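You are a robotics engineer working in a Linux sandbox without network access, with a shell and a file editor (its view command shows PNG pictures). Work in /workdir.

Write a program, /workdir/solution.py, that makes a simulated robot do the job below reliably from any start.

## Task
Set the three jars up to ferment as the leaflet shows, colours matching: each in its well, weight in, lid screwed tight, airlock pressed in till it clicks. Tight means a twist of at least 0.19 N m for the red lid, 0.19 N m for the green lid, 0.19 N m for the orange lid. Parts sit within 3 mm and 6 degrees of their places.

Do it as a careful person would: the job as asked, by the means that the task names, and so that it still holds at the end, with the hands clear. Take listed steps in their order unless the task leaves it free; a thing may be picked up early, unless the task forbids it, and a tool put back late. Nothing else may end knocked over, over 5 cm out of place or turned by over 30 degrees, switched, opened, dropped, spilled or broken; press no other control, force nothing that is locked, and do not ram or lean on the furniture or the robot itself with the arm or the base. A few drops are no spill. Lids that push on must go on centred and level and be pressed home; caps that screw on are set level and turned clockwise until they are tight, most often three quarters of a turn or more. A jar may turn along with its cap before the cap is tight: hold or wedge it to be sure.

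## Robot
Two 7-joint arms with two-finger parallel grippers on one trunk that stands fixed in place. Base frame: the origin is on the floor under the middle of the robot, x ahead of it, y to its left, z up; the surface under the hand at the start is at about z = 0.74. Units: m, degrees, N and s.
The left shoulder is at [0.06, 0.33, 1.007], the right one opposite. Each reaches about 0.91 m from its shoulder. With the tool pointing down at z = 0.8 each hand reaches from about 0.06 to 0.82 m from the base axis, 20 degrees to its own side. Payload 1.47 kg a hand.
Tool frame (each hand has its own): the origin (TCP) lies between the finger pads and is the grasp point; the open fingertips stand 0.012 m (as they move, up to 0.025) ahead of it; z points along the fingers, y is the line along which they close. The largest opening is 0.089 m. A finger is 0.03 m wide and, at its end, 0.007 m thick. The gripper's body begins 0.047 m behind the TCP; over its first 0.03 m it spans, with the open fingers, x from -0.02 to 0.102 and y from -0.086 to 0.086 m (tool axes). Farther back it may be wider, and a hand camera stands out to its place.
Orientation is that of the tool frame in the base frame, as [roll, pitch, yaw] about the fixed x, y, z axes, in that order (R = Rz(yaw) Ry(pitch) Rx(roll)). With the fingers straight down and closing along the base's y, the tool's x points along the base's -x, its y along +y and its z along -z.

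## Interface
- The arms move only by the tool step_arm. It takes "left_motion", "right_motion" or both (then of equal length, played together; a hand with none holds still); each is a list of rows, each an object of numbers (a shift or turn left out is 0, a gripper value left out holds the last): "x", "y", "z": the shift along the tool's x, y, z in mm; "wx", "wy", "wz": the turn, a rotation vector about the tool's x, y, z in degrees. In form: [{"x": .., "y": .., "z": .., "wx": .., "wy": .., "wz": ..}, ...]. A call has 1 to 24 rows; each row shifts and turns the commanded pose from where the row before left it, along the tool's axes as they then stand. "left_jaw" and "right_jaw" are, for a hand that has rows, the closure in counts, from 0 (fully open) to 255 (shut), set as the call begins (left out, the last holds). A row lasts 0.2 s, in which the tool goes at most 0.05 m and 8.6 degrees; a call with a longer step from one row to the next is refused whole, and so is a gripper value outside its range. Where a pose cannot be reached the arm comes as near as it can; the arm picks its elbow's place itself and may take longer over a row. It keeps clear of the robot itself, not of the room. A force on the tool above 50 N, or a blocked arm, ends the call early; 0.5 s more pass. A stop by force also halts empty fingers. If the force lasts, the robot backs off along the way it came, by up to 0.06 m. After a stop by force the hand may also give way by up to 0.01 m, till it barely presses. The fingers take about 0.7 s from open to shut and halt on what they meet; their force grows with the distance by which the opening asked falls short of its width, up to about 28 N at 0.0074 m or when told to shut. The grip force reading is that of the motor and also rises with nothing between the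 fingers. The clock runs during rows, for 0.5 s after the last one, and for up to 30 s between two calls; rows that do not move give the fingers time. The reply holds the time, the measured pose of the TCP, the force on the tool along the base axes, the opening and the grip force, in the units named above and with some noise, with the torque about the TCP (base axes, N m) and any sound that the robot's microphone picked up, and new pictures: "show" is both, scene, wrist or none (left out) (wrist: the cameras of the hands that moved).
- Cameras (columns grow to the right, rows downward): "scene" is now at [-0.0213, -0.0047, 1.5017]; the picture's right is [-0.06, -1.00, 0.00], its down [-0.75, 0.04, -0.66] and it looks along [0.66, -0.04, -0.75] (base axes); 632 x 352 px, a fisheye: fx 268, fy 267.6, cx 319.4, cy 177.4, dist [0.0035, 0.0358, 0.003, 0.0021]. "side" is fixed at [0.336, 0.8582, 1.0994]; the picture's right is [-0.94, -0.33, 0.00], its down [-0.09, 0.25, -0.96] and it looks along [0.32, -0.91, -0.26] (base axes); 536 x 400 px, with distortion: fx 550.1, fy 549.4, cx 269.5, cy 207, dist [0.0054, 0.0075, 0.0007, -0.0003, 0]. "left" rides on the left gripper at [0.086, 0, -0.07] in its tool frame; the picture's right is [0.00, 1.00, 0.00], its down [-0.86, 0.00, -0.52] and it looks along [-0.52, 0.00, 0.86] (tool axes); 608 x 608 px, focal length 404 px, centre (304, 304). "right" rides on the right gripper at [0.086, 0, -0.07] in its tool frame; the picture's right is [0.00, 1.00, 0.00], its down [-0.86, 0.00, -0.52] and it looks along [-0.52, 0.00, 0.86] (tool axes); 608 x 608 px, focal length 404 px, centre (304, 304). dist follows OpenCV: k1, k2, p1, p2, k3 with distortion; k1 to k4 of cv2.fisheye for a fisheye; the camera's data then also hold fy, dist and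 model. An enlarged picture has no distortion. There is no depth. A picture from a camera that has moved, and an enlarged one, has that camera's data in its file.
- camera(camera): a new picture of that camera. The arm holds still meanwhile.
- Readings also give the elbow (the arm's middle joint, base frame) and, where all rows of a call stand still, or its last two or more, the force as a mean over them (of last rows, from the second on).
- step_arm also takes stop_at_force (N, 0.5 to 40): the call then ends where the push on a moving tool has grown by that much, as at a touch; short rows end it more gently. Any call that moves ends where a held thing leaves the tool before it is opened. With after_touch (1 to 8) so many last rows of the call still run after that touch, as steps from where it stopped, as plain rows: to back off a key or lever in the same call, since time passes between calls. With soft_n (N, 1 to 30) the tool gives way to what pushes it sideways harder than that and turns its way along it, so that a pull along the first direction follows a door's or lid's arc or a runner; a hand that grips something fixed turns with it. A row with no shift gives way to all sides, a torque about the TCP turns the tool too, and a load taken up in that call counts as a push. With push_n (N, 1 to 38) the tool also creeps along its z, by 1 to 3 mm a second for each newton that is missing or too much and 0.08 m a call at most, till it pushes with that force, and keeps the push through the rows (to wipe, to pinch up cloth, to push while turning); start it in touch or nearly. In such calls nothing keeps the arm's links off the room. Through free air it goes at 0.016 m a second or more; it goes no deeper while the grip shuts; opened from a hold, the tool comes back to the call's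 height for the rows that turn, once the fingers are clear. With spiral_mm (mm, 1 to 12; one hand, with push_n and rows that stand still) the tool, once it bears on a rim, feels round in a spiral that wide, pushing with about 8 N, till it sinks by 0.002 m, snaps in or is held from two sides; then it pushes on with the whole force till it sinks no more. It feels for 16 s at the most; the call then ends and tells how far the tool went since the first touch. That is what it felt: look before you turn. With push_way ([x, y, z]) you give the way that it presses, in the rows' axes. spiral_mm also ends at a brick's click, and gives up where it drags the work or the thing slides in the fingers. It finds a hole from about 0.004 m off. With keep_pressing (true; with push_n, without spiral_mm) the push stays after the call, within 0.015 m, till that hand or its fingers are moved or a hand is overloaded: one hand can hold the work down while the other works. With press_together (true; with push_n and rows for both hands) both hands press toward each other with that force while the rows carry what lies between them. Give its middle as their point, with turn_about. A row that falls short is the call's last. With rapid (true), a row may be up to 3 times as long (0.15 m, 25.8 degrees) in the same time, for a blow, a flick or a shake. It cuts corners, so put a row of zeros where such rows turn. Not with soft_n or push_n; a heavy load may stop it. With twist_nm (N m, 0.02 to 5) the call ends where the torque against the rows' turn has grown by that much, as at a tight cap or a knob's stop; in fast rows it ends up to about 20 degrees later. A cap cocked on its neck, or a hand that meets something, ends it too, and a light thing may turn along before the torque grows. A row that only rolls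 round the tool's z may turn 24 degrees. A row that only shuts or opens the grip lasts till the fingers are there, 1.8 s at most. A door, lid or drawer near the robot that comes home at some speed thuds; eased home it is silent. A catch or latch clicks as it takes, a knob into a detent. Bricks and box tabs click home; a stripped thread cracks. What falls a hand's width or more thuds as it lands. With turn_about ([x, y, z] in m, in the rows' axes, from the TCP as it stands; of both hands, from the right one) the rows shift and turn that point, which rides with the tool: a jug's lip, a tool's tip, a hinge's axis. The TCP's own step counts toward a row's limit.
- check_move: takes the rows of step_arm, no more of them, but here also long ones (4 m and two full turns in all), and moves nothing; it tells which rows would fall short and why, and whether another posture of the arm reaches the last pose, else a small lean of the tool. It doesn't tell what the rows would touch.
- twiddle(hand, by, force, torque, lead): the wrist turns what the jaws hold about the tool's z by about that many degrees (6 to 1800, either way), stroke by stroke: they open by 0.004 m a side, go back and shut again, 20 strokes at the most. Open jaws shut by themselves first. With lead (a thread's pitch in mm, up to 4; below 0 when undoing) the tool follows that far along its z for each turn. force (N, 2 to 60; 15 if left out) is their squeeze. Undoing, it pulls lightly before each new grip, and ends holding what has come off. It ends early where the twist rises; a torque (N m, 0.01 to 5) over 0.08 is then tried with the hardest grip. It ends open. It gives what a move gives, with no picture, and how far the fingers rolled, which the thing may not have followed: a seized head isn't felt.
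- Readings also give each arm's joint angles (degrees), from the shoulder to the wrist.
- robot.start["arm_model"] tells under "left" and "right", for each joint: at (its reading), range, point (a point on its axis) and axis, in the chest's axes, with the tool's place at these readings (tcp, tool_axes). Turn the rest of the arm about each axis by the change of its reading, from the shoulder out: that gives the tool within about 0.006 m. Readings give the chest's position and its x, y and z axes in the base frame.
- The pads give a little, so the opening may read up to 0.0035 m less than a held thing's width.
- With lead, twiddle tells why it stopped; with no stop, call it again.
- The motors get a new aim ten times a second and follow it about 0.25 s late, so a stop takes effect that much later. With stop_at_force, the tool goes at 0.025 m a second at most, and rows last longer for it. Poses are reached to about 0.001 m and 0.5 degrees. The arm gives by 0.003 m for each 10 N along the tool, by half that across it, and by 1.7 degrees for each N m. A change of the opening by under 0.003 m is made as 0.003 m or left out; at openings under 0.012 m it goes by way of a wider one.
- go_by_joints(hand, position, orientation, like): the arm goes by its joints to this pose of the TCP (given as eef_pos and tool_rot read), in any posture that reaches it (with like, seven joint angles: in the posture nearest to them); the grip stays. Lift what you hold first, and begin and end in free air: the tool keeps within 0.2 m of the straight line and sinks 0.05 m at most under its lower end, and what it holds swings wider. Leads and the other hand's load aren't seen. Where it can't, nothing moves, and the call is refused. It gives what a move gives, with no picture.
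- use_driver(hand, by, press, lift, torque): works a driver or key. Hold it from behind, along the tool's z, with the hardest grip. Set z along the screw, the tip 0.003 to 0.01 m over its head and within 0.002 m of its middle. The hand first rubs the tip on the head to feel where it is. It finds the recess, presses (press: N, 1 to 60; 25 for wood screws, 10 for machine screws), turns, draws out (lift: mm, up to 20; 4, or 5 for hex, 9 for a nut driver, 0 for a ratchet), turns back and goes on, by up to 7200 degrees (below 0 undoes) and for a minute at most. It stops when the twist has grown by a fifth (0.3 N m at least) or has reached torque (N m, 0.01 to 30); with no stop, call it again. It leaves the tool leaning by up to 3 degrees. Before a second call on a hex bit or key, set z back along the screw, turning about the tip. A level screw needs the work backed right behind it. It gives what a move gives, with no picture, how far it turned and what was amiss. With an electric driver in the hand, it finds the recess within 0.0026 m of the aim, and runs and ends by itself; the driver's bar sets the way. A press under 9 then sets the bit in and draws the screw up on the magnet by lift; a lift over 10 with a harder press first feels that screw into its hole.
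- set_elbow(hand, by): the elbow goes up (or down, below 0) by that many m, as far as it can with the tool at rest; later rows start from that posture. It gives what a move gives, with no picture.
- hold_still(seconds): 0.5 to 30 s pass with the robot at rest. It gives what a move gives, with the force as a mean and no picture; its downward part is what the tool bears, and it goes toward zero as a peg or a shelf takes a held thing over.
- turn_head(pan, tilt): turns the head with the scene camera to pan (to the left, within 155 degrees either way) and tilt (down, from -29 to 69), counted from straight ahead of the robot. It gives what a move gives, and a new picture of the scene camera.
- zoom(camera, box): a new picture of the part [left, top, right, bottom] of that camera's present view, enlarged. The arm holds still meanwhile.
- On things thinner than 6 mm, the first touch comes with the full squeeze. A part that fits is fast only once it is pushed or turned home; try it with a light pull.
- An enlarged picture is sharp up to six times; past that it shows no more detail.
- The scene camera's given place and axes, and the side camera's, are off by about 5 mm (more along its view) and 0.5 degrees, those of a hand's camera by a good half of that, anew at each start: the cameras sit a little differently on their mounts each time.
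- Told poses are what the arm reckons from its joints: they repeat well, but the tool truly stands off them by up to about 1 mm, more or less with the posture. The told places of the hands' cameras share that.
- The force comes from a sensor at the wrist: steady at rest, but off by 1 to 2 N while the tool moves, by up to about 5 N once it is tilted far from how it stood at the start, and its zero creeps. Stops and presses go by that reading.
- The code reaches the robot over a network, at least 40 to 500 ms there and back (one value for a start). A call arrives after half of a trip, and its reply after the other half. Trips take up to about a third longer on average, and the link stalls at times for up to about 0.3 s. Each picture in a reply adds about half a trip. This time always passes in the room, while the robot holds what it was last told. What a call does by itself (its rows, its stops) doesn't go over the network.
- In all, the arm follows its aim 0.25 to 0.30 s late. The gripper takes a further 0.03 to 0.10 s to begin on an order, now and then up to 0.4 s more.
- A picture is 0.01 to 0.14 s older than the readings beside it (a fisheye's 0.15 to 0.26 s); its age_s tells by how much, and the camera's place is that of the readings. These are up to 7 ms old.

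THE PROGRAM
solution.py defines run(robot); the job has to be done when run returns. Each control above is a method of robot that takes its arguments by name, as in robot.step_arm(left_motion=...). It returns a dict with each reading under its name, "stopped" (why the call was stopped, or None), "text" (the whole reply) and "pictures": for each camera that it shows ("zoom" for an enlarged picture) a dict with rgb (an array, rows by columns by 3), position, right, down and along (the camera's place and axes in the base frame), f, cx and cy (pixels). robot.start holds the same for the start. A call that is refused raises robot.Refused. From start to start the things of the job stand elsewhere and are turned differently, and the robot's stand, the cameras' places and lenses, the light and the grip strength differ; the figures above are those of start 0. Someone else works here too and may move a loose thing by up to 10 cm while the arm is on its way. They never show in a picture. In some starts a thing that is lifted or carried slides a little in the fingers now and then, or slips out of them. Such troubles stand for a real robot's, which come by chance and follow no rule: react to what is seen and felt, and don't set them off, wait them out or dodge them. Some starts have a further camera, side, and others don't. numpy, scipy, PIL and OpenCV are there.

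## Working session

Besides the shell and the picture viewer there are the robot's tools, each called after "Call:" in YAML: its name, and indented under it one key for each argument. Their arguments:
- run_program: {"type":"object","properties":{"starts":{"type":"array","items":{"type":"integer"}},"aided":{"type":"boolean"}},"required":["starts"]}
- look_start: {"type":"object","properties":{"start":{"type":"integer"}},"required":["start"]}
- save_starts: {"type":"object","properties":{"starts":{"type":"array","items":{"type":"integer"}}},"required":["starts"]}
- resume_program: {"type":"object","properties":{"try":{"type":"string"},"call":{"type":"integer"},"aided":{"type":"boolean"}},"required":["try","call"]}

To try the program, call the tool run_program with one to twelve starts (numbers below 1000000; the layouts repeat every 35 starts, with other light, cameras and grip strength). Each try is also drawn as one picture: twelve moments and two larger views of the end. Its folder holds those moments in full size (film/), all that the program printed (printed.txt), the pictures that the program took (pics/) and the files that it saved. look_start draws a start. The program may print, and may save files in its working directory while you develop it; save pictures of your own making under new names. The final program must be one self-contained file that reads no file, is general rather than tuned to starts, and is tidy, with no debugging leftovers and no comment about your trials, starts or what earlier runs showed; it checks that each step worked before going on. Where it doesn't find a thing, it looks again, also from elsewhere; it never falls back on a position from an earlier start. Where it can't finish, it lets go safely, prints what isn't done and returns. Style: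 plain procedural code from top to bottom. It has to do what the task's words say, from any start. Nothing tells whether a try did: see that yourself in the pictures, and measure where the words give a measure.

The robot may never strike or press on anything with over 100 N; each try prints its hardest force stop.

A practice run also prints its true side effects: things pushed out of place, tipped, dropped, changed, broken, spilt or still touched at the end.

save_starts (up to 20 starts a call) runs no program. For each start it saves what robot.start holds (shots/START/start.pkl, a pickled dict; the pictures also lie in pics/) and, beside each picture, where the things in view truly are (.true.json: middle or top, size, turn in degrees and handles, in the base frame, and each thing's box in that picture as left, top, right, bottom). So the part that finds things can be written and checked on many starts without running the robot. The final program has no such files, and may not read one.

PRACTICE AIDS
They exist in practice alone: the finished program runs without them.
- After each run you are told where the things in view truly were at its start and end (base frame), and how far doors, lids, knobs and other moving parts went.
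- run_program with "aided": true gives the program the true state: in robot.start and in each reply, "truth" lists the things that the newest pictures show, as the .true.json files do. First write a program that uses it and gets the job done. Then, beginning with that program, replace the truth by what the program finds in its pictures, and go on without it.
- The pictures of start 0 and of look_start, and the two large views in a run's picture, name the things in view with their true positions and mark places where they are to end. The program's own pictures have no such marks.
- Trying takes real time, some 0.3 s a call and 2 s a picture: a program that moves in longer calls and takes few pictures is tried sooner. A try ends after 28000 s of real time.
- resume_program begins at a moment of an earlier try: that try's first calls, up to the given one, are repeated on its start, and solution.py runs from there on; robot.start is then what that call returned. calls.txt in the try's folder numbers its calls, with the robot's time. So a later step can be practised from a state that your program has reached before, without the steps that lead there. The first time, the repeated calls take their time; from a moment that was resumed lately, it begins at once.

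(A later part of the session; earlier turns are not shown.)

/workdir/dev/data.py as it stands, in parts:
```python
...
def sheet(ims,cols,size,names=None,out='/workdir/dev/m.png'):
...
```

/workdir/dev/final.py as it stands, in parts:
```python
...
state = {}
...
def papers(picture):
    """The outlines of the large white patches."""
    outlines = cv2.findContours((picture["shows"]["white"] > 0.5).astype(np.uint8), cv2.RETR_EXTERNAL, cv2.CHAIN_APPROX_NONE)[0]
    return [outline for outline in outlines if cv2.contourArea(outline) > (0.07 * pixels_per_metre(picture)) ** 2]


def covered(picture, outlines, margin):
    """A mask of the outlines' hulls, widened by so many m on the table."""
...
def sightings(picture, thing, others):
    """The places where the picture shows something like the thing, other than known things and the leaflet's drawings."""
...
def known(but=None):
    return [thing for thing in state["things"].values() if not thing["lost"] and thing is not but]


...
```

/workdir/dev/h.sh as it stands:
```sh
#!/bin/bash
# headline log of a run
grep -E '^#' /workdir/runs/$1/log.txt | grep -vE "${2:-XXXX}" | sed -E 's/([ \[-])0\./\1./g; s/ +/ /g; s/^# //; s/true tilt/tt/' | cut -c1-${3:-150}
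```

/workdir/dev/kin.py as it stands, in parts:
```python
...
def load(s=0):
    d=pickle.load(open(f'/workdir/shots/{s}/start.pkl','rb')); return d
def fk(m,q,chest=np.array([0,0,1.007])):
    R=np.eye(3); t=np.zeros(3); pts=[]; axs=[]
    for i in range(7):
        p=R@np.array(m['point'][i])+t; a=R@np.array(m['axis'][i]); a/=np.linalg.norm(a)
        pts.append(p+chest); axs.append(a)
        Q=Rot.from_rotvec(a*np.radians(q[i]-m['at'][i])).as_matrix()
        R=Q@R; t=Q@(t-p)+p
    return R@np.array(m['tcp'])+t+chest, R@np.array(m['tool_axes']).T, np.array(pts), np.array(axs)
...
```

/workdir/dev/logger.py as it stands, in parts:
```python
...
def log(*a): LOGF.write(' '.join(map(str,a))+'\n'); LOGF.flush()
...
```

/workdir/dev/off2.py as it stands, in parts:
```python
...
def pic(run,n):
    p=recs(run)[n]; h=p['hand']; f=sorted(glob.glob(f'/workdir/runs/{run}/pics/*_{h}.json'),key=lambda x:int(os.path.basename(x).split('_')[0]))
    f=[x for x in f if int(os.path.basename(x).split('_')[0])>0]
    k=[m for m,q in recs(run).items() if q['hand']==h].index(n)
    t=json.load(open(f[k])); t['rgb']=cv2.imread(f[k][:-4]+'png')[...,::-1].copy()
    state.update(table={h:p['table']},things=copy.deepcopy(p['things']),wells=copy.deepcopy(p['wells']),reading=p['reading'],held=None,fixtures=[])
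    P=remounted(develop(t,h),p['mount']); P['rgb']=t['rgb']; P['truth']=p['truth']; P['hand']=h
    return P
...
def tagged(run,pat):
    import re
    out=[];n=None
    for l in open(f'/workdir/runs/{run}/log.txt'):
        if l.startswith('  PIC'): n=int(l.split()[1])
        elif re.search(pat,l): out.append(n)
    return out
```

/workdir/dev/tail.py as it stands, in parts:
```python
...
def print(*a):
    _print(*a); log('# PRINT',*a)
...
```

```bash
cd /workdir; sed -n 268,292p runs/034_start113/log.txt | cut -c1-330; echo; sed -n 351,430p runs/034_start79/log.txt | grep -v PIC | cut -c1-300
```

```text
182 352.1 l 0.4688 0.2371 0.8301 | -179.9 0.0 -15.0 F -0.1 0.1 -0.5 T -0.01 0.0 0.0 g 0.0137 q 9 3 3 138 0 38 -1
  PIC 183 left
# inspect [-0.5 -0.5 41.3] lean 0.1 best 0.77 err [ 1.5 -0.2 -0.2] true tilt 0 z 0.789
184 353.7 l 0.4688 0.2372 0.8506 | -179.9 -0.1 -15.0 F 0.1 -0.4 -0.2 T 0.04 0.01 -0.01 g 0.0137 q 9 0 3 137 0 42 -2
185 357.0 l 0.4338 0.2459 0.8304 | 179.8 -59.8 -14.9 F 0.5 0.2 -0.1 T -0.01 0.08 -0.04 g 0.0137 q 43 35 -33 172 -9 -84 17
186 359.9 l 0.4343 0.2462 0.83 | 179.8 -75.7 -14.8 F 0.9 0.7 0.4 T -0.02 0.09 -0.13 g 0.0392 q -63 91 50 168 -24 -91 -83
# FORCED DROP tumble orange weight
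# PRINT The orange weight: it slipped out of the fingers.
# RECOVER
187 361.6 l 0.4341 0.2461 0.83 | 180.0 -75.9 -15.1 F 0.8 1.0 0.1 T -0.04 0.03 -0.18 g 0.0 q -63 91 50 168 -25 -91 -83
188 363.1 l 0.4341 0.246 0.83 | 180.0 -75.9 -15.1 F 0.9 1.0 0.2 T -0.04 0.04 -0.19 g 0.004 q -63 91 50 168 -25 -91 -83
189 364.2 l 0.4343 0.2461 0.8514 | 180.0 -75.9 -15.1 F 0.7 0.7 -0.2 T -0.05 0.01 -0.14 g 0.004 q -63 88 55 171 -19 -91 -82 left hand out of reach, approached as far as the arm can: row 2 (row 2: the arm would meet the robot's body; short by 0.017 m and 0.0 degrees)
# PRINT The orange weight: the left arm did not get through: out of reach.
# RECOVER
190 365.5 l 0.4343 0.2461 0.8511 | 180.0 -75.9 -15.1 F 0.7 0.8 -0.1 T -0.05 0.01 -0.15 g 0.004 q -63 88 55 171 -19 -91 -82
191 366.4 l 0.4343 0.2461 0.8511 | 180.0 -75.9 -15.1 F 0.7 0.8 -0.2 T -0.06 -0.01 -0.15 g 0.004 q -63 88 55 171 -19 -91 -82 left hand out of reach, approached as far as the arm can: row 1 (row 1: the arm would meet the robot's body; short by 0.018 m and 0.0 degrees)
# PRINT The orange weight: the left arm did not get through: out of reach.
# RECOVER
192 367.7 l 0.4343 0.2461 0.8511 | 180.0 -75.9 -15.1 F 0.7 0.7 -0.1 T -0.05 0.01 -0.14 g 0.004 q -63 88 55 171 -19 -91 -82
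193 368.6 l 0.4343 0.2461 0.8511 | 180.0 -75.9 -15.1 F 0.7 0.8 -0.1 T -0.05 0.01 -0.14 g 0.004 q -63 88 55 171 -19 -91 -82 left hand out of reach, approached as far as the arm can: row 1 (row 1: the arm would meet the robot's body; short by 0.018 m and 0.0 degrees)
# PRINT The orange weight: the left arm did not get through: out of reach.
# RECOVER
194 369.9 l 0.4343 0.2461 0.8511 | 180.0 -75.9 -15.1 F 0.8 0.8 -0.1 T -0.05 0.02 -0.16 g 0.004 q -63 88 55 171 -19 -91 -82
195 370.8 l 0.4343 0.2461 0.8511 | 180.0 -75.9 -15.1 F 0.8 0.8 -0.2 T -0.06 0.0 -0.16 g 0.004 q -63 88 55 171 -19 -91 -82 left hand out of reach, approached as far as the arm can: row 1 (row 1: the arm would meet the robot's body; short by 0.018 m and 0.0 degrees)
# PRINT The orange weight: the left arm did not get through: out of reach.

# PRINT The red lid: it slipped out of the fingers.
# RECOVER
239 441.2 r 0.4197 -0.3774 0.8313 | 179.8 -44.0 0.1 F 1.2 0.8 -0.3 T -0.08 0.12 -0.06 g 0.0 q -15 2 -4 177 -19 -43 0
240 442.6 r 0.4197 -0.3774 0.8312 | 179.8 -44.0 0.1 F 1.1 0.5 -0.6 T -0.05 0.07 -0.03 g 0.004 q -15 2 -4 177 -19 -43 0
241 444.8 r 0.4201 -0.3772 0.9059 | -179.5 -44.0 -0.3 F 1.3 0.3 -0.5 T -0.03 0.1 0.0 g 0.004 q -6 -27 -23 176 -49 -14 21
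242 448.6 r 0.6665 0.0205 0.9096 | -180.0 -12.1 29.8 F 1.3 0.2 0.0 T -0.04 0.18 0.05 g 0.004 q 40 41 -15 72 12 55 -6
  refind red mouth [0.7287 0.0536 0.7467] tilt 0.0 sc 0.74 sup 1.00 err [ 0.7  0.6 -1.3] true tilt 0 z 0.748
# LOOK lid_is_tight False red
244 452.7 r 0.4213 -0.3781 0.9048 | -179.8 -15.0 -7.5 F 1.2 0.4 0.2 T -0.05 0.16 0.02 g 0.0884 q 24 -30 -34 156 -27 37 19
# locate right True red lid [ 0.4692 -0.3793  0.74  ] tilt 0.0 sc 0.84 sup 1.00 err [0.2 0.7 0. ] true tilt 0 z 0.74
# grip red lid right off 7 lean 25 cost 1 direct
246 455.0 r 0.465 -0.3793 0.9058 | -179.8 -24.9 0.1 F 1.3 0.7 -0.5 T -0.08 0.14 0.0 g 0.0796 q 27 -24 -39 156 -29 20 12
247 459.7 r 0.4647 -0.3802 0.7998 | -179.7 -24.9 0.0 F 1.1 0.7 -0.1 T -0.1 0.15 -0.01 g 0.0796 q 103 -5 -112 161 2 -7 -12
249 460.7 r 0.4646 -0.3798 0.8 | -179.8 -24.9 0.1 F 1.4 0.5 0.1 T -0.07 0.2 0.01 g 0.0796 q 103 -5 -112 161 2 -7 -12
250 462.7 r 0.4648 -0.3796 0.7681 | 179.8 -24.8 0.3 F 1.5 0.5 0.1 T -0.08 0.22 0.0 g 0.0796 q 138 -12 -143 159 16 -15 -24
251 464.3 r 0.4648 -0.3793 0.7682 | 179.8 -24.9 0.3 F 1.6 0.6 0.0 T -0.1 0.21 0.0 g 0.0604 q 138 -12 -143 159 16 -15 -24
# picked red lid [ 0.4692 -0.3789  0.74  ] tilt 0.0 sc 0.84 sup 1.00 err [0.2 1.1 0. ] true tilt 0 z 0.74
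252 467.0 r 0.4647 -0.3789 0.8182 | -179.9 -24.9 0.0 F 1.3 0.6 -0.2 T -0.08 0.17 0.0 g 0.0604 q 52 -5 -63 161 -8 -3 -3
# inspect [-8.1 -0.  28.1] lean 24.9 best 0.82 err [ 1.1  0.1 -0.7] true tilt 0 z 0.789
254 473.4 r 0.5639 -0.0987 0.8189 | 179.9 -25.0 56.0 F 1.0 0.4 -0.1 T -0.05 0.13 0.1 g 0.0604 q 153 -28 -132 127 -17 13 -26
255 475.6 r 0.5989 -0.0049 0.8191 | -180.0 -24.8 74.6 F 1.2 -0.3 0.4 T 0.01 0.14 0.14 g 0.0604 q 164 -44 -131 105 -24 28 -36
256 476.8 r 0.5978 -0.0048 0.8944 | 180.0 -24.7 75.0 F 1.1 -0.4 -0.2 T 0.05 0.14 0.14 g 0.0604 q 159 -37 -125 103 -18 36 -38
257 479.6 r 0.7179 0.0459 0.8951 | 179.9 -25.1 74.7 F 0.9 -0.1 0.0 T 0.0 0.09 0.12 g 0.0604 q 175 -76 -99 53 -61 68 -29 right hand out of reach, approached as far as the arm can: row 10 (row 10: joint 1 at its end (1 is at the shoulder); short by 0.01 m and 0.0 degrees)
# PRINT The red lid: the right arm did not get through: out of reach.
# RECOVER
258 480.8 r 0.7176 0.0463 0.8953 | 179.8 -25.1 74.8 F 0.8 -0.1 0.1 T 0.01 0.1 0.12 g 0.0604 q 175 -76 -99 53 -61 68 -29
259 486.9 r 0.7176 0.0463 0.8953 | 179.8 -25.1 74.8 F 0.9 -0.1 0.1 T 0.01 0.11 0.13 g 0.0604 q 175 -76 -99 53 -61 68 -29
# inspect [-8.3 -0.1 28. ] lean 24.9 best 0.92 err [-0.3  1.5 -0.6] true tilt 0 z 0.867
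261 490.9 r 0.5765 0.0571 0.8955 | -179.9 -24.7 36.8 F 1.2 0.0 0.0 T -0.01 0.18 0.1 g 0.0604 q 158 -56 -103 101 -75 52 42
262 496.3 r 0.5773 0.0581 0.7789 | 179.9 -25.0 37.0 F 1.2 0.2 0.2 T -0.05 0.18 0.09 g 0.0604 q 163 -64 -115 101 -88 44 49
263 497.8 r 0.5779 0.0587 0.7684 | 179.9 -25.0 36.9 F 0.9 0.1 0.7 T -0.03 0.1 0.06 g 0.0604 q 164 -65 -115 101 -89 43 50 stopped in row 3 (right hand): the force on the tool changed by as much as was asked; 
264 499.2 r 0.5778 0.0578 0.7682 | 179.9 -25.0 37.0 F 0.6 0.3 0.2 T -0.05 0.09 0.06 g 0.0804 q 163 -65 -115 101 -90 43 50
265 501.3 r 0.5781 0.0577 0.906 | 179.9 -25.1 36.9 F 1.2 0.2 0.0 T -0.02 0.15 0.08 g 0.0804 q 157 -55 -102 101 -74 53 41
# put down red lid [0.5813 0.0613 0.7395] tilt 0.1 sc 0.84 sup 1.00 err [ 0.3  1.3 -0.5] true tilt 0 z 0.74
266 502.5 r 0.5776 0.0582 0.9055 | 179.9 -25.1 36.9 F 1.2 0.0 -0.2 T 0.01 0.16 0.09 g 0.0804 q 158 -55 -102 101 -74 53 41
267 503.3 r 0.5776 0.0582 0.9055 | 179.9 -25.1 36.9 F 1.3 0.3 -0.3 T -0.03 0.16 0.08 g 0.0804 q 158 -55 -102 101 -74 53 41
268 504.6 r 0.6688 0.0197 0.9076 | -179.8 -12.0 30.1 F 1.2 0.5 0.2 T -0.09 0.16 0.04 g 0.0804 q 172 -63 -108 68 -63 74 26
  refind red mouth [0.7284 0.0538 0.7466] tilt 0.0 sc 0.74 sup 1.00 err [ 0.4  0.8 -1.4] true tilt 0 z 0.748
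# LOOK lid_is_tight False red
270 506.3 r 0.5812 0.0619 0.9056 | 179.8 -15.0 37.1 F 0.8 0.5 0.6 T -0.08 0.15 0.06 g 0.0888 q 165 -57 -103 89 -65 66 33
# locate right True red lid [0.5814 0.0609 0.74  ] tilt 0.0 sc 0.88 sup 0.86 err [0.4 0.9 0. ] true tilt 0 z 0.74
# grip red lid right off -7 lean 25 cost 1 direct
272 507.8 r 0.5792 0.0591 0.9056 | -179.8 -24.9 29.9 F 0.9 0.0 0.1 T -0.02 0.12 0.08 g 0.08 q 160 -53 -104 100 -74 54 49
273 512.6 r 0.5786 0.0594 0.7999 | -179.8 -24.9 30.0 F 1.0 0.4 -0.1 T -0.05 0.15 0.06 g 0.08 q 164 -61 -114 101 -86 46 56
275 513.5 r 0.5783 0.0594 0.7998 | -179.8 -24.8 30.0 F 1.2 0.2 0.2 T -0.04 0.17 0.08 g 0.08 q 164 -61 -114 101 -86 46 56
276 515.6 r 0.5783 0.0599 0.7685 | -179.8 -24.8 30.0 F 1.3 0.4 0.5 T -0.07 0.2 0.07 g 0.08 q 166 -63 -117 100 -90 45 59
277 517.2 r 0.5782 0.0601 0.7685 | -179.8 -24.8 30.0 F 1.3 0.4 0.2 T -0.07 0.19 0.08 g 0.0596 q 166 -63 -117 100 -90 45 59
# picked red lid [0.5816 0.0613 0.74  ] tilt 0.0 sc 0.88 sup 0.86 err [0.6 0.3 0. ] true tilt 0 z 0.74
278 520.1 r 0.5784 0.06 0.8378 | -179.7 -24.9 29.9 F 1.1 0.3 -0.2 T -0.04 0.15 0.06 g 0.0596 q 162 -58 -110 102 -82 49 54
# inspect [-9.4  0.  27.9] lean 24.8 best 0.91 err [ 0.1  1.7 -0.4] true tilt 0 z 0.809
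280 524.1 r 0.6341 0.0673 0.8381 | 179.9 -25.2 74.9 F 0.7 0.1 0.2 T -0.04 0.1 0.12 g 0.0596 q 163 -75 -102 82 -68 55 -14
281 525.1 r 0.6344 0.0678 0.8954 | 179.9 -25.0 74.9 F 1.2 -0.1 0.0 T 0.0 0.15 0.14 g 0.0596 q 163 -71 -98 80 -64 60 -15
282 527.1 r 0.7144 0.0526 0.8954 | 179.8 -25.1 74.9 F 1.0 -0.1 0.4 T -0.03 0.14 0.13 g 0.0596 q 175 -80 -92 52 -69 71 -27 right hand out of reach, approached as far as the arm can: row 7 (row 7: joint 1 at its end (1 is at the shoulder); short by 0.012 m and 0.0 degrees)
# PRINT The red lid: the right arm did not get through: out of reach.
# RECOVER
283 528.3 r 0.7143 0.0526 0.8953 | 179.8 -25.1 74.9 F 0.9 0.0 0.1 T -0.01 0.12 0.12 g 0.0596 q 175 -80 -92 53 -69 71 -27
284 535.0 r 0.7143 0.0526 0.8953 | 179.8 -25.1 74.9 F 0.8 -0.1 0.0 T 0.0 0.1 0.12 g 0.0596 q 175 -80 -92 53 -69 71 -27
# inspect [-9.2 -0.  27.6] lean 24.8 best 0.89 err [ 0.2  1.8 -0.6] true tilt 0 z 0.867
286 538.9 r 0.6296 0.0934 0.895 | 179.7 -25.0 104.3 F 0.6 0.1 0.6 T -0.05 0.04 0.1 g 0.0596 q 175 -81 -88 59 -64 79 -49 right hand out of reach, approached as far as the arm can: row 9 (row 9: joint 1 at its end (1 is at the shoulder); short by 0.008 m and 2.0 degrees)
# PRINT It could not be put on a free spot: the right arm did not get through: out of reach.
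287 544.3 r 0.6303 0.0934 0.7791 | 179.7 -25.0 104.2 F 0.8 -0.2 0.5 T 0.0 0.06 0.11 g 0.0596 q 173 -90 -94 63 -69 69 -51
288 545.6 r 0.6292 0.0939 0.7714 | 179.8 -25.0 104.2 F 0.5 -0.2 0.3 T -0.02 0.09 0.12 g 0.0596 q 174 -90 -94 63 -69 68 -51 stopped in row 2 (right hand): the force on the tool changed by as much as was asked; 
289 547.0 r 0.6287 0.0946 0.7713 | 179.8 -25.0 104.3 F -1.7 0.3 0.1 T -0.03 0.1 0.14 g 0.0643 q 174 -90 -94 63 -69 69 -51
290 549.0 r 0.6298 0.0925 0.8976 | 179.8 -25.0 104.2 F 1.1 -0.2 0.3 T 0.02 0.12 0.13 g 0.0648 q 175 -80 -89 59 -63 78 -49 right hand out of reach, approached as far as the arm can: row 7 (row 7: joint 1 at its end (1 is at the shoulder); short by 0.009 m and 0.0 degrees)
# PRINT The red lid: the right arm did not get through: out of reach.
# RECOVER
291 550.3 r 0.6299 0.0923 0.8975 | 179.8 -25.0 104.2 F 0.9 -0.2 0.4 T 0.0 0.09 0.12 g 0.0648 q 175 -80 -89 59 -63 78 -49
292 551.2 r 0.6309 0.091 0.9059 | 179.7 -25.0 103.7 F 0.8 -0.2 0.3 T 0.0 0.08 0.12 g 0.0648 q 175 -79 -89 59 -62 79 -49
293 554.0 r 0.6677 0.0208 0.908 | -179.9 -12.1 29.8 F 1.2 0.6 0.1 T -0.09 0.16 0.04 g 0.0648 q 171 -66 -102 68 -68 76 27
```

```bash
cd /workdir; cat dev/kin.py; python3 - <<'E'
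import pickle,glob
f=sorted(glob.glob('shots/*/start.pkl'))[0]
s=pickle.load(open(f,'rb'))
print(s['arm_model']); print([k for k in s])
E
```

```text
import numpy as np, pickle
from scipy.spatial.transform import Rotation as Rot
def load(s=0):
    d=pickle.load(open(f'/workdir/shots/{s}/start.pkl','rb')); return d
def fk(m,q,chest=np.array([0,0,1.007])):
    R=np.eye(3); t=np.zeros(3); pts=[]; axs=[]
    for i in range(7):
        p=R@np.array(m['point'][i])+t; a=R@np.array(m['axis'][i]); a/=np.linalg.norm(a)
        pts.append(p+chest); axs.append(a)
        Q=Rot.from_rotvec(a*np.radians(q[i]-m['at'][i])).as_matrix()
        R=Q@R; t=Q@(t-p)+p
    return R@np.array(m['tcp'])+t+chest, R@np.array(m['tool_axes']).T, np.array(pts), np.array(axs)
if __name__=='__main__':
    np.set_printoptions(precision=4,suppress=True)
    d=load(0)
    for h in ('left','right'):
        m=d['arm_model'][h]
        print(*fk(m,[0]*7),sep='\n')
    print(fk(d['arm_model']['right'],[125.9, -34.0, -102.5, 105.3, -57.9, 47.5, -133.8])[:2])
{'left': {'at': [48.0, -11.21, -19.49, 113.16, -3.78, 77.45, -150.33], 'range': [[-175.0, 175.0], [-116.0, 118.0], [-175.0, 175.0], [-3.0, 181.0], [-175.0, 175.0], [-95.0, 178.0], [-175.0, 175.0]], 'point': [[0.06, 0.33, 0.0], [0.06, 0.33, 0.0], [0.0219, 0.3723, 0.2874], [0.0674, 0.348, 0.297], [0.375, 0.1786, 0.2981], [0.375, 0.1786, 0.2981], [0.441, 0.1409, 0.2011]], 'axis': [[0.0, 0.0, -1.0], [0.7431, 0.6691, 0.0], [0.1301, -0.1445, -0.9809], [0.4816, 0.874, -0.0649], [-0.848, 0.4834, 0.2173], [0.4951, 0.8688, -0.0006], [0.0003, 0.0005, 1.0]], 'slides': [False, False, False, False, False, False, False], 'tcp': [0.4409, 0.1408, 0.0513], 'tool_axes': [[-1.0, 0.0002, 0.0003], [0.0002, 1.0, -0.0005], [-0.0003, -0.0005, -1.0]]}, 'right': {'at': [79.91, -25.34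, -69.52, 118.3, -24.83, 72.75, -159.85], 'range': [[-175.0, 175.0], [-116.0, 118.0], [-175.0, 175.0], [-3.0, 181.0], [-175.0, 175.0], [-95.0, 178.0], [-175.0, 175.0]], 'point': [[0.06, -0.33, 0.0], [0.06, -0.33, 0.0], [0.038, -0.4535, 0.2648], [0.0894, -0.4457, 0.2727], [0.4272, -0.3563, 0.2382], [0.4272, -0.3563, 0.2382], [0.4985, -0.3301, 0.1412]], 'axis': [[0.0, 0.0, 1.0], [-0.9845, 0.1753, 0.0], [-0.075, -0.4214, 0.9038], [-0.196, 0.8949, 0.401], [0.8964, 0.3293, -0.2967], [-0.3448, 0.9387, -0.0001], [-0.0001, -0.0002, -1.0]], 'slides': [False, False, False, False, False, False, False], 'tcp': [0.4985, -0.3302, -0.0086], 'tool_axes': [[-1.0, -0.0005, 0.0001], [-0.0005, 1.0, -0.0002], [-0.0001, -0.0002, -1.0]]}}
['stopped', 'text', 't', 'left_eef_pos', 'left_tool_rot', 'left_contact_force', 'left_wrist_torque', 'left_finger_gap', 'left_grip_force', 'left_joint angles', 'left_elbow', 'right_eef_pos', 'right_tool_rot', 'right_contact_force', 'right_wrist_torque', 'right_finger_gap', 'right_grip_force', 'right_joint angles', 'right_elbow', 'chest position', 'chest axes', 'head pan, tilt', 'pictures', 'arm_model']
```

```bash
cd /workdir; python3 - <<'E'
import glob,re,os,collections
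C=collections.Counter(); n=0
for d in sorted(glob.glob('runs/*_start*')):
    f=d+'/log.txt'
    if not os.path.exists(f): continue
    L=open(f).read().split('\n')
    if sum(l.startswith('# picked') for l in L)<8: continue
    n+=1; out=[]
    for i,l in enumerate(L):
        m=re.match(r'# PRINT The (\w+) (\w+): it slipped',l)
        if m and not L[i-1].startswith('# FORCED'): out.append(m[2]); C[m[2]]+=1
    if out: print(os.path.basename(d),out,end='; ')
print(n,C)
E
cd dev; python3 - <<'E'
from kin import *
m=load(0)['arm_model']['right']
for q4 in (-3,5,10,15,20,25,30,40,50,140,150,155,160,165,170,175,181):
    p,R,pts,ax=fk(m,[0,20,0,q4,0,50,0]); print(q4,round(np.linalg.norm(pts[5]-pts[0]),4),end='; ')
E
```

```text
015_start10 ['weight', 'weight', 'lid']; 021_start36 ['weight']; 021_start46 ['weight']; 026_start50 ['lid']; 026_start77 ['weight']; 027_start12 ['jar', 'weight']; 027_start40 ['weight']; 027_start50 ['weight', 'lid']; 031_start74 ['weight']; 031_start81 ['lid']; 034_start117 ['weight']; 034_start76 ['weight']; 47 Counter({'weight': 11, 'lid': 4, 'jar': 1})
-3 0.6324; 5 0.641; 10 0.6447; 15 0.6473; 20 0.6486; 25 0.6487; 30 0.6476; 40 0.6417; 50 0.6309; 140 0.3416; 150 0.293; 155 0.2679; 160 0.2425; 165 0.2167; 170 0.1908; 175 0.1648; 181 0.134; 
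```

```bash
cd /workdir/dev; for r in 034_start86 034_start110 034_start117; do echo == $r; ./h.sh $r | awk '/FORCED DROP mid (green|red) airlock/{c++} c>=1' | tail -n +1 | grep -vE 'inspect|press|RECOVER' | tail -32 | head -24; done; cat t30.py; sed -n 1,60p off2.py
```

```text
== 034_start86
LOOK airlock_is_home False green
locate right True green airlock [ .7517 -.4319 .752 ] tilt .0 sc .81 sup 1.00 err [-.3 .1 .5] tt 0 z .752
grip green airlock right off -7 lean 20 cost 1 direct
picked green airlock [ .7525 -.431 .752 ] tilt .0 sc .81 sup 1.00 err [ .5 . -.5] tt 1 z .752
FORCED DROP mid green airlock
PRINT The green airlock: it slipped out of the fingers.
LOOK airlock_is_home False green
locate right False green airlock [ .7615 -.3112 .74 ] tilt .0 sc .81 sup 1.00 err [-92.5 -7.2 25.5] tt 88 z .736
locate right False green airlock [ .8401 -.3494 .754 ] tilt 88.0 sc .49 sup 1.00 err [-6.7 -4.6 -.6] tt 88 z .736
PRINT The green airlock: it is nowhere to be seen.
LOOK airlock_is_home False green
locate right False green airlock [ .841 -.3499 .754 ] tilt 88.0 sc .49 sup 1.00 err [-5.8 -5.1 -.6] tt 88 z .736
PRINT The green airlock: it is nowhere to be seen.
LOOK airlock_is_home False green
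locate right False green airlock [ .8404 -.3498 .754 ] tilt 88.0 sc .49 sup 1.00 err [-6.4 -4.9 -.6] tt 88 z .736
PRINT The green airlock: it is nowhere to be seen.
LOOK airlock_is_home False green
locate right False green airlock [ .8396 -.349 .754 ] tilt 88.0 sc .49 sup 1.00 err [-7.2 -4.2 -.6] tt 88 z .736
PRINT The green airlock: it is nowhere to be seen.
LOOK airlock_is_home False green
locate right False green airlock [ .8418 -.35 .754 ] tilt 88.0 sc .49 sup 1.00 err [-5. -5.2 -.6] tt 88 z .736
locate right False green airlock [ .862 -.3457 .754 ] tilt 88.0 sc .56 sup 1.00 err [ .8 -.8 -.6] tt 88 z .736
PRINT The green airlock: it is nowhere to be seen.
LOOK airlock_is_home False green
== 034_start110
LOOK airlock_is_home False green
locate right True green airlock [ .7574 -.4053 .752 ] tilt .0 sc .71 sup 1.00 err [.4 .7 .5] tt 0 z .752
grip green airlock right off 6 lean 20 cost 1 direct
picked green airlock [ .7574 -.4052 .752 ] tilt .0 sc .71 sup 1.00 err [ .4 .8 -.5] tt 1 z .752
FORCED DROP mid green airlock
PRINT The green airlock: it slipped out of the fingers.
LOOK airlock_is_home False green
locate right False green airlock [ .6308 -.219 .74 ] tilt .0 sc .71 sup 1.00 err [253.8 357. 25.5] tt 88 z .732
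locate right False green airlock [ .7825 -.3649 .754 ] tilt 88.0 sc .39 sup 1.00 err [444.4 225.3 -.6] tt 88 z .732
PRINT The green airlock: it is nowhere to be seen.
LOOK airlock_is_home False green
locate right False green airlock [ .9312 -.3138 .754 ] tilt 88.0 sc .43 sup 1.00 err [515.2 276.4 -.6] tt 88 z .732
PRINT The green airlock: it is nowhere to be seen.
LOOK airlock_is_home False green
locate right False green airlock [ .3134 -.5125 .752 ] tilt .0 sc .38 sup 1.00 err [-63.6 63.5 37.5] tt 88 z .732
PRINT The green airlock: it is nowhere to be seen.
LOOK airlock_is_home False green
locate right False green airlock [ .3119 -.5131 .752 ] tilt .0 sc .39 sup 1.00 err [-65.1 62.9 37.5] tt 88 z .732
PRINT The green airlock: it is nowhere to be seen.
LOOK airlock_is_home False green
locate right False green airlock [ .312 -.5123 .752 ] tilt .0 sc .38 sup 1.00 err [-65. 63.7 37.5] tt 88 z .732
PRINT The green airlock: it is nowhere to be seen.
LOOK airlock_is_home False green
locate right False green airlock [ .3131 -.5125 .752 ] tilt .0 sc .38 sup 1.00 err [-63.9 63.5 37.5] tt 88 z .732
== 034_start117
LOOK airlock_is_home False red
study red airlock [ .7807 -.3332 .7523] tilt 85.1 sc .55 sup .81 err [ 1.5 . -.1] tt 83 z .729 [ .1621 -.983 .0856]
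locate right True red airlock [ .7807 -.3332 .7523] tilt 85.1 sc .55 sup .81 err [ 1.5 . -.1] tt 83 z .729
grip red airlock right off -59 lean 50 cost 587 RELAY
PRINT The red airlock: something is in the hand's way.
LOOK airlock_is_home False red
study red airlock [ .7809 -.333 .7508] tilt 85.3 sc .55 sup .76 err [ 1.3 .2 -1.8] tt 83 z .729 [ .1552 -.9845 .0821]
locate right True red airlock [ .7809 -.333 .7508] tilt 85.3 sc .55 sup .76 err [ 1.3 .2 -1.8] tt 83 z .729
grip red airlock right off -3 lean 30 cost 616 RELAY
PRINT The red airlock: the fingers met something.
LOOK airlock_is_home False red
study red airlock [ .7803 -.3328 .7528] tilt 85.4 sc .54 sup .80 err [1.3 .4 .2] tt 83 z .729 [ .1677 -.9826 .0803]
locate right True red airlock [ .7803 -.3328 .7528] tilt 85.4 sc .54 sup .80 err [1.3 .4 .2] tt 83 z .729
grip red airlock right off 119 lean -30 cost 644 RELAY
PRINT The red airlock: something is in the hand's way.
LOOK airlock_is_home False red
study red airlock [ .7806 -.3338 .7482] tilt 81.4 sc .53 sup .95 err [ 1.5 -.3 -1.6] tt 83 z .729 [ .1671 -.9746 .1494]
locate right True red airlock [ .7806 -.3338 .7482] tilt 81.4 sc .53 sup .95 err [ 1.5 -.3 -1.6] tt 83 z .729
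grip red airlock right off -59 lean 50 cost 648 RELAY
PRINT The red airlock: something is in the hand's way.
LOOK airlock_is_home False red
study red airlock [ .7805 -.3332 .7508] tilt 85.3 sc .55 sup .82 err [ 1.1 -. -1.8] tt 83 z .729 [ .1589 -.9838 .0826]
locate right True red airlock [ .7805 -.3332 .7508] tilt 85.3 sc .55 sup .82 err [ 1.1 -. -1.8] tt 83 z .729
grip red airlock right off -2 lean 30 cost 676 RELAY
from off2 import *
ims=[]
for a in sys.argv[1:]:
    run,n=a.split(':'); ims.append(cv2.convertScaleAbs(pic(run,int(n))['rgb'],alpha=1.2))
sheet(ims,min(3,len(ims)),440,sys.argv[1:])
import sys,time,collections,pickle,os,json,glob,copy; sys.path.insert(0,'/workdir/dev')
for f in ('p1_motion','p2_vision','p3_finding','p4_handling','p5_steps'): exec(open(f'/workdir/dev/{f}.py').read())
from data import sheet,JN
np.set_printoptions(precision=4,suppress=True,linewidth=200)
_C={}
def recs(run):
    if run not in _C: _C[run]={p['n']:p for p in pickle.load(open(f'/workdir/runs/{run}/pics.pkl','rb'))}
    return _C[run]
def pic(run,n):
    p=recs(run)[n]; h=p['hand']; f=sorted(glob.glob(f'/workdir/runs/{run}/pics/*_{h}.json'),key=lambda x:int(os.path.basename(x).split('_')[0]))
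    f=[x for x in f if int(os.path.basename(x).split('_')[0])>0]
    k=[m for m,q in recs(run).items() if q['hand']==h].index(n)
    t=json.load(open(f[k])); t['rgb']=cv2.imread(f[k][:-4]+'png')[...,::-1].copy()
    state.update(table={h:p['table']},things=copy.deepcopy(p['things']),wells=copy.deepcopy(p['wells']),reading=p['reading'],held=None,fixtures=[])
    P=remounted(develop(t,h),p['mount']); P['rgb']=t['rgb']; P['truth']=p['truth']; P['hand']=h
    return P
def draw(P,things,gain=1.3,parts=None):
    im=cv2.convertScaleAbs(P['rgb'],alpha=gain)
    for t in things:
        for prof,_ in parts or SHAPE[t['kind']]:
            h=cv2.convexHull(np.round((project(P,surface(t,prof))-0.5)*16).astype(np.int32)); cv2.polylines(im,[h],True,(255,255,0),1,cv2.LINE_AA,4)
    return im
def tru(P,kind,c,near=None):
    name={'jar':JN.get(c),'mouth':JN.get(c),'weight':'glass weight'}.get(kind) or f'{c} {kind}'
    L=[t for t in P['truth'] if t['name']==name]
    if near is not None: L.sort(key=lambda t:apart(t['centre'],near))
    return L and dict(new_thing(kind,c),foot=at(L[0]['centre'],L[0]['foot_top_z'][0]),tilt=L[0]['tilt'],centre=np.array(L[0]['centre']))
def tagged(run,pat):
    import re
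    out=[];n=None
    for l in open(f'/workdir/runs/{run}/log.txt'):
        if l.startswith('  PIC'): n=int(l.split()[1])
        elif re.search(pat,l): out.append(n)
    return out
```

```bash
cd /workdir/dev; python3 - <<'E'
from off2 import *
ims=[];lab=[]
for run in ('034_start86','034_start110'):
    ns=tagged(run,'locate right False green airlock'); print(ns)
    for n in (ns[:2]+ns[5:6] if '86' in run else ns[:1]+ns[3:4]):
        ims.append(cv2.convertScaleAbs(pic(run,n)['rgb'],alpha=1.2)); lab.append(f'{run}:{n}')
ns=tagged('034_start117','locate right True red airlock'); ims.append(cv2.convertScaleAbs(pic('034_start117',ns[1])['rgb'],alpha=1.2)); lab.append('117')
sheet(ims,3,500,lab)
E
```

```text
[538, 548, 582, 616, 650, 684, 707, 720, 743, 756]
[575, 604, 637, 647, 681, 715, 749, 775, 785, 811]
```

View /workdir/dev/m.png

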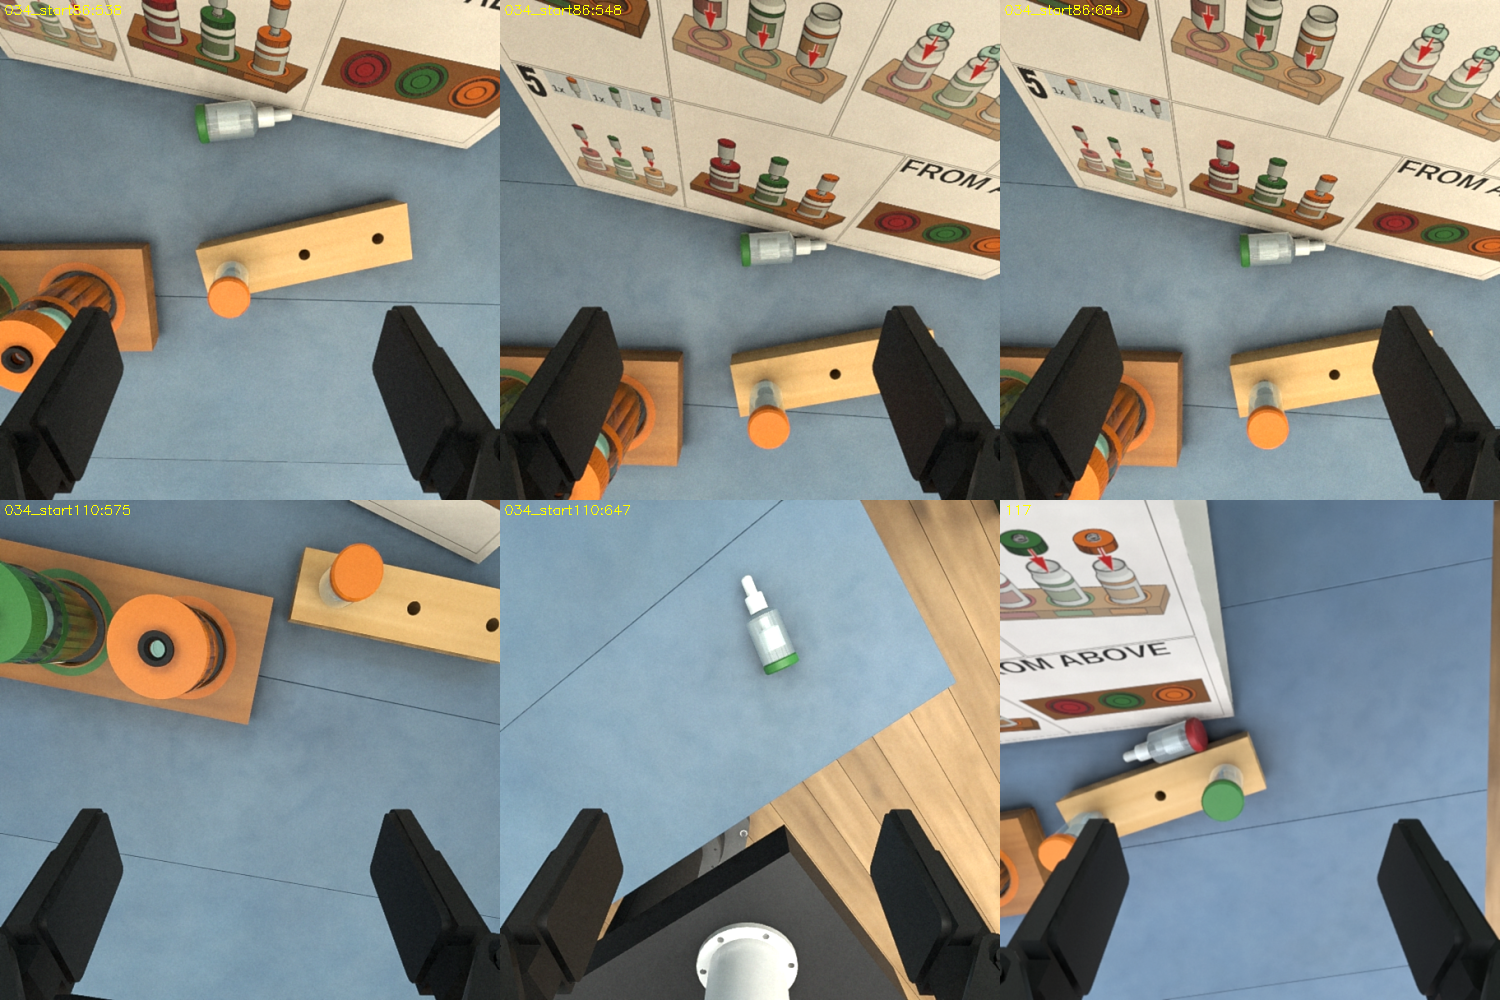

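```bash
cd /workdir/dev; python3 - <<'E'
from off2 import *
ims=[]
for run,n in (('034_start110',647),('034_start86',548)):
    P=pic(run,n); t=state['things']['airlock','green']
    print(len(papers(P)),[(s['foot'],round(s['score'],2),s['axis']) for s in sightings(P,t,known(t))], t['missed'])
    m=covered(P,papers(P),0.006); ims+= [np.dstack([P['shows']['white'],m,P['shows']['green']]).__mul__(255).astype(np.uint8)]
sheet(ims,2,500,['a','b'])
E
```

```text
1 [] []
1 [(array([ 0.8004, -0.4614,  0.754 ]), 0.48, array([0.9994, 0.    , 0.0349]))] [array([ 0.7615, -0.3112,  0.8197])]
```

View /workdir/dev/m.png

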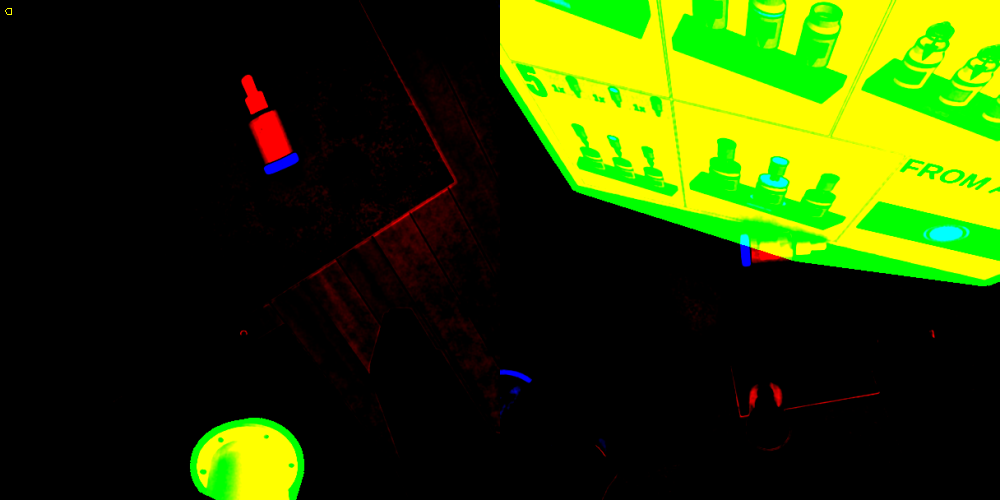

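```bash
cd /workdir; python3 - <<'E'
import glob,re,os,collections
for d in sorted(glob.glob('runs/02[167]_start*')+glob.glob('runs/03[14]_start*')):
    f=d+'/log.txt'
    if not os.path.exists(f): continue
    lo=[];ctx='';big=0;q4m=0
    for l in open(f):
        if l.startswith('#'): ctx=l[2:28].strip()
        m=re.match(r'(\d+) \S+ ([lr]) .* q (\S+) (\S+) (\S+) (\S+) (\S+) (\S+) (\S+)',l)
        if m:
            q=[int(v) for v in m.groups()[2:]]
            lo.append((q[3],m[2],int(m[1]),ctx)); big=max(big,abs(q[0])); q4m=max(q4m,q[3])
    lo.sort(); print(os.path.basename(d),'q1',big,'q4max',q4m,lo[0],[x for x in lo if x[2]>25][:1] if lo[0][2]<=25 else '')
E
```

```text
021_start36 q1 147 q4max 148 (43, 'r', 493, 'LOOK airlock_is_home False') 
021_start38 q1 63 q4max 153 (36, 'r', 505, 'press 42.0 clicks 2 [-2.3') 
021_start39 q1 69 q4max 146 (43, 'r', 456, 'LOOK airlock_is_home False') 
021_start41 q1 49 q4max 162 (31, 'r', 387, 'tighten True [0.19, 0.2, 0') 
021_start42 q1 62 q4max 139 (34, 'r', 491, 'press 42.0 clicks 2 [-1.5') 
021_start43 q1 60 q4max 140 (52, 'l', 18, 'mount right [-3.  -1.2  2.') [(53, 'r', 64, 'locate left False orange j')]
021_start46 q1 163 q4max 142 (41, 'r', 470, 'press 42.0 clicks 1 [-1.3') 
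021_start47 q1 75 q4max 119 (22, 'l', 180, 'PRINT It could not be put') 
026_start12 q1 57 q4max 140 (47, 'l', 97, 'grip red jar left off 4 le') 
026_start35 q1 59 q4max 130 (35, 'r', 344, 'tighten True [0.21, 0.24,') 
026_start40 q1 60 q4max 140 (47, 'l', 44, 'press 7.0 clicks 0 [0.6 0.') 
026_start43 q1 138 q4max 157 (36, 'r', 471, 'tighten True [0.15, 0.2, 0') 
026_start48 q1 67 q4max 169 (27, 'r', 185, 'inspect [-0.3 -0.1 42.3] l') 
026_start49 q1 68 q4max 178 (30, 'l', 160, 'inspect [-1.  -0.2 41.9] l') 
026_start50 q1 175 q4max 180 (39, 'l', 22, 'mount right [-1.2  2.  -5.') [(40, 'l', 28, 'mount right [-1.2  2.  -5.')]
026_start53 q1 175 q4max 165 (39, 'r', 341, 'tighten True [0.12, 0.17,') 
026_start77 q1 174 q4max 165 (43, 'r', 266, 'inspect [-8.   0.4 24.9] l') 
026_start89 q1 58 q4max 139 (23, 'r', 158, 'inspect [-1.1 -0.5 42.4] l') 
027_start12 q1 96 q4max 170 (22, 'l', 129, 'grip red jar left off -8 l') 
027_start35 q1 79 q4max 157 (34, 'r', 416, 'tighten True [0.22, 0.28,') 
027_start40 q1 60 q4max 149 (24, 'r', 385, 'inspect [-6.3  0.2 25.2] l') 
027_start43 q1 143 q4max 163 (34, 'r', 440, 'tighten True [0.15, 0.16,') 
027_start48 q1 79 q4max 155 (40, 'r', 341, 'inspect [-6.2 -0.2 24.9] l') 
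027_start49 q1 103 q4max 158 (39, 'r', 309, 'inspect [-7.4  0.1 25. ] l') 
027_start50 q1 79 q4max 162 (20, 'r', 178, 'RECOVER') 
027_start53 q1 140 q4max 157 (35, 'r', 423, 'tighten True [0.14, 0.21,') 
027_start77 q1 175 q4max 151 (43, 'r', 511, 'LOOK airlock_is_home False') 
027_start89 q1 158 q4max 166 (37, 'r', 489, 'tighten True [0.18, 0.18,') 
031_start71 q1 175 q4max 157 (39, 'r', 591, 'press 42.0 clicks 2 [-2.7') 
031_start72 q1 101 q4max 162 (24, 'r', 185, 'inspect [ 0.4  0.1 41.5] l') 
031_start73 q1 60 q4max 153 (42, 'r', 578, 'LOOK airlock_is_home False') 
031_start74 q1 141 q4max 157 (20, 'r', 411, 'RECOVER') 
031_start76 q1 130 q4max 162 (38, 'l', 19, 'mount right [ 1.2 -0.4  1.') [(40, 'r', 515, 'tighten True [0.12, 0.18,')]
031_start79 q1 57 q4max 160 (31, 'r', 224, 'inspect [-0.7 -0.1 41.3] l') 
031_start80 q1 116 q4max 155 (30, 'l', 22, 'mount right [-2.9 -1.9  8.') [(40, 'r', 670, 'press 42.0 clicks 3 [-1.2')]
031_start81 q1 133 q4max 161 (41, 'r', 663, 'LOOK airlock_is_home False') 
031_start86 q1 175 q4max 147 (16, 'r', 537, 'RECOVER') 
031_start87 q1 175 q4max 171 (23, 'l', 25, 'mount right [ 0.3 -1.   4.') [(42, 'l', 51, 'press 7.0 clicks 0 [ 1.4 -')]
034_start105 q1 73 q4max 153 (20, 'r', 188, 'inspect [ 0.   0.2 40.8] l') 
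034_start110 q1 173 q4max 156 (23, 'r', 363, 'inspect [-5.9 -0.1 24.3] l') 
034_start113 q1 63 q4max 172 (44, 'l', 45, 'press 7.0 clicks 0 [-0.7') 
034_start117 q1 69 q4max 142 (42, 'r', 245, 'inspect [-7.4 -0.  26.4] l') 
034_start124 q1 164 q4max 144 (19, 'r', 346, 'inspect [-6.2  0.4 24.8] l') 
034_start71 q1 136 q4max 157 (37, 'r', 599, 'LOOK airlock_is_home False') 
034_start76 q1 71 q4max 170 (23, 'r', 138, 'inspect [-1.6 -0.2 41.1] l') 
034_start79 q1 175 q4max 177 (32, 'l', 22, 'mount right [ 1.4 -2.   0.') [(41, 'l', 49, 'press 7.0 clicks 0 [-1.7')]
034_start86 q1 154 q4max 166 (41, 'l', 37, 'inspect [-25.4  -0.2  74.9') 
034_start87 q1 51 q4max 121 (-3, 'l', 22, 'PRINT Stopping: the left a') []
```

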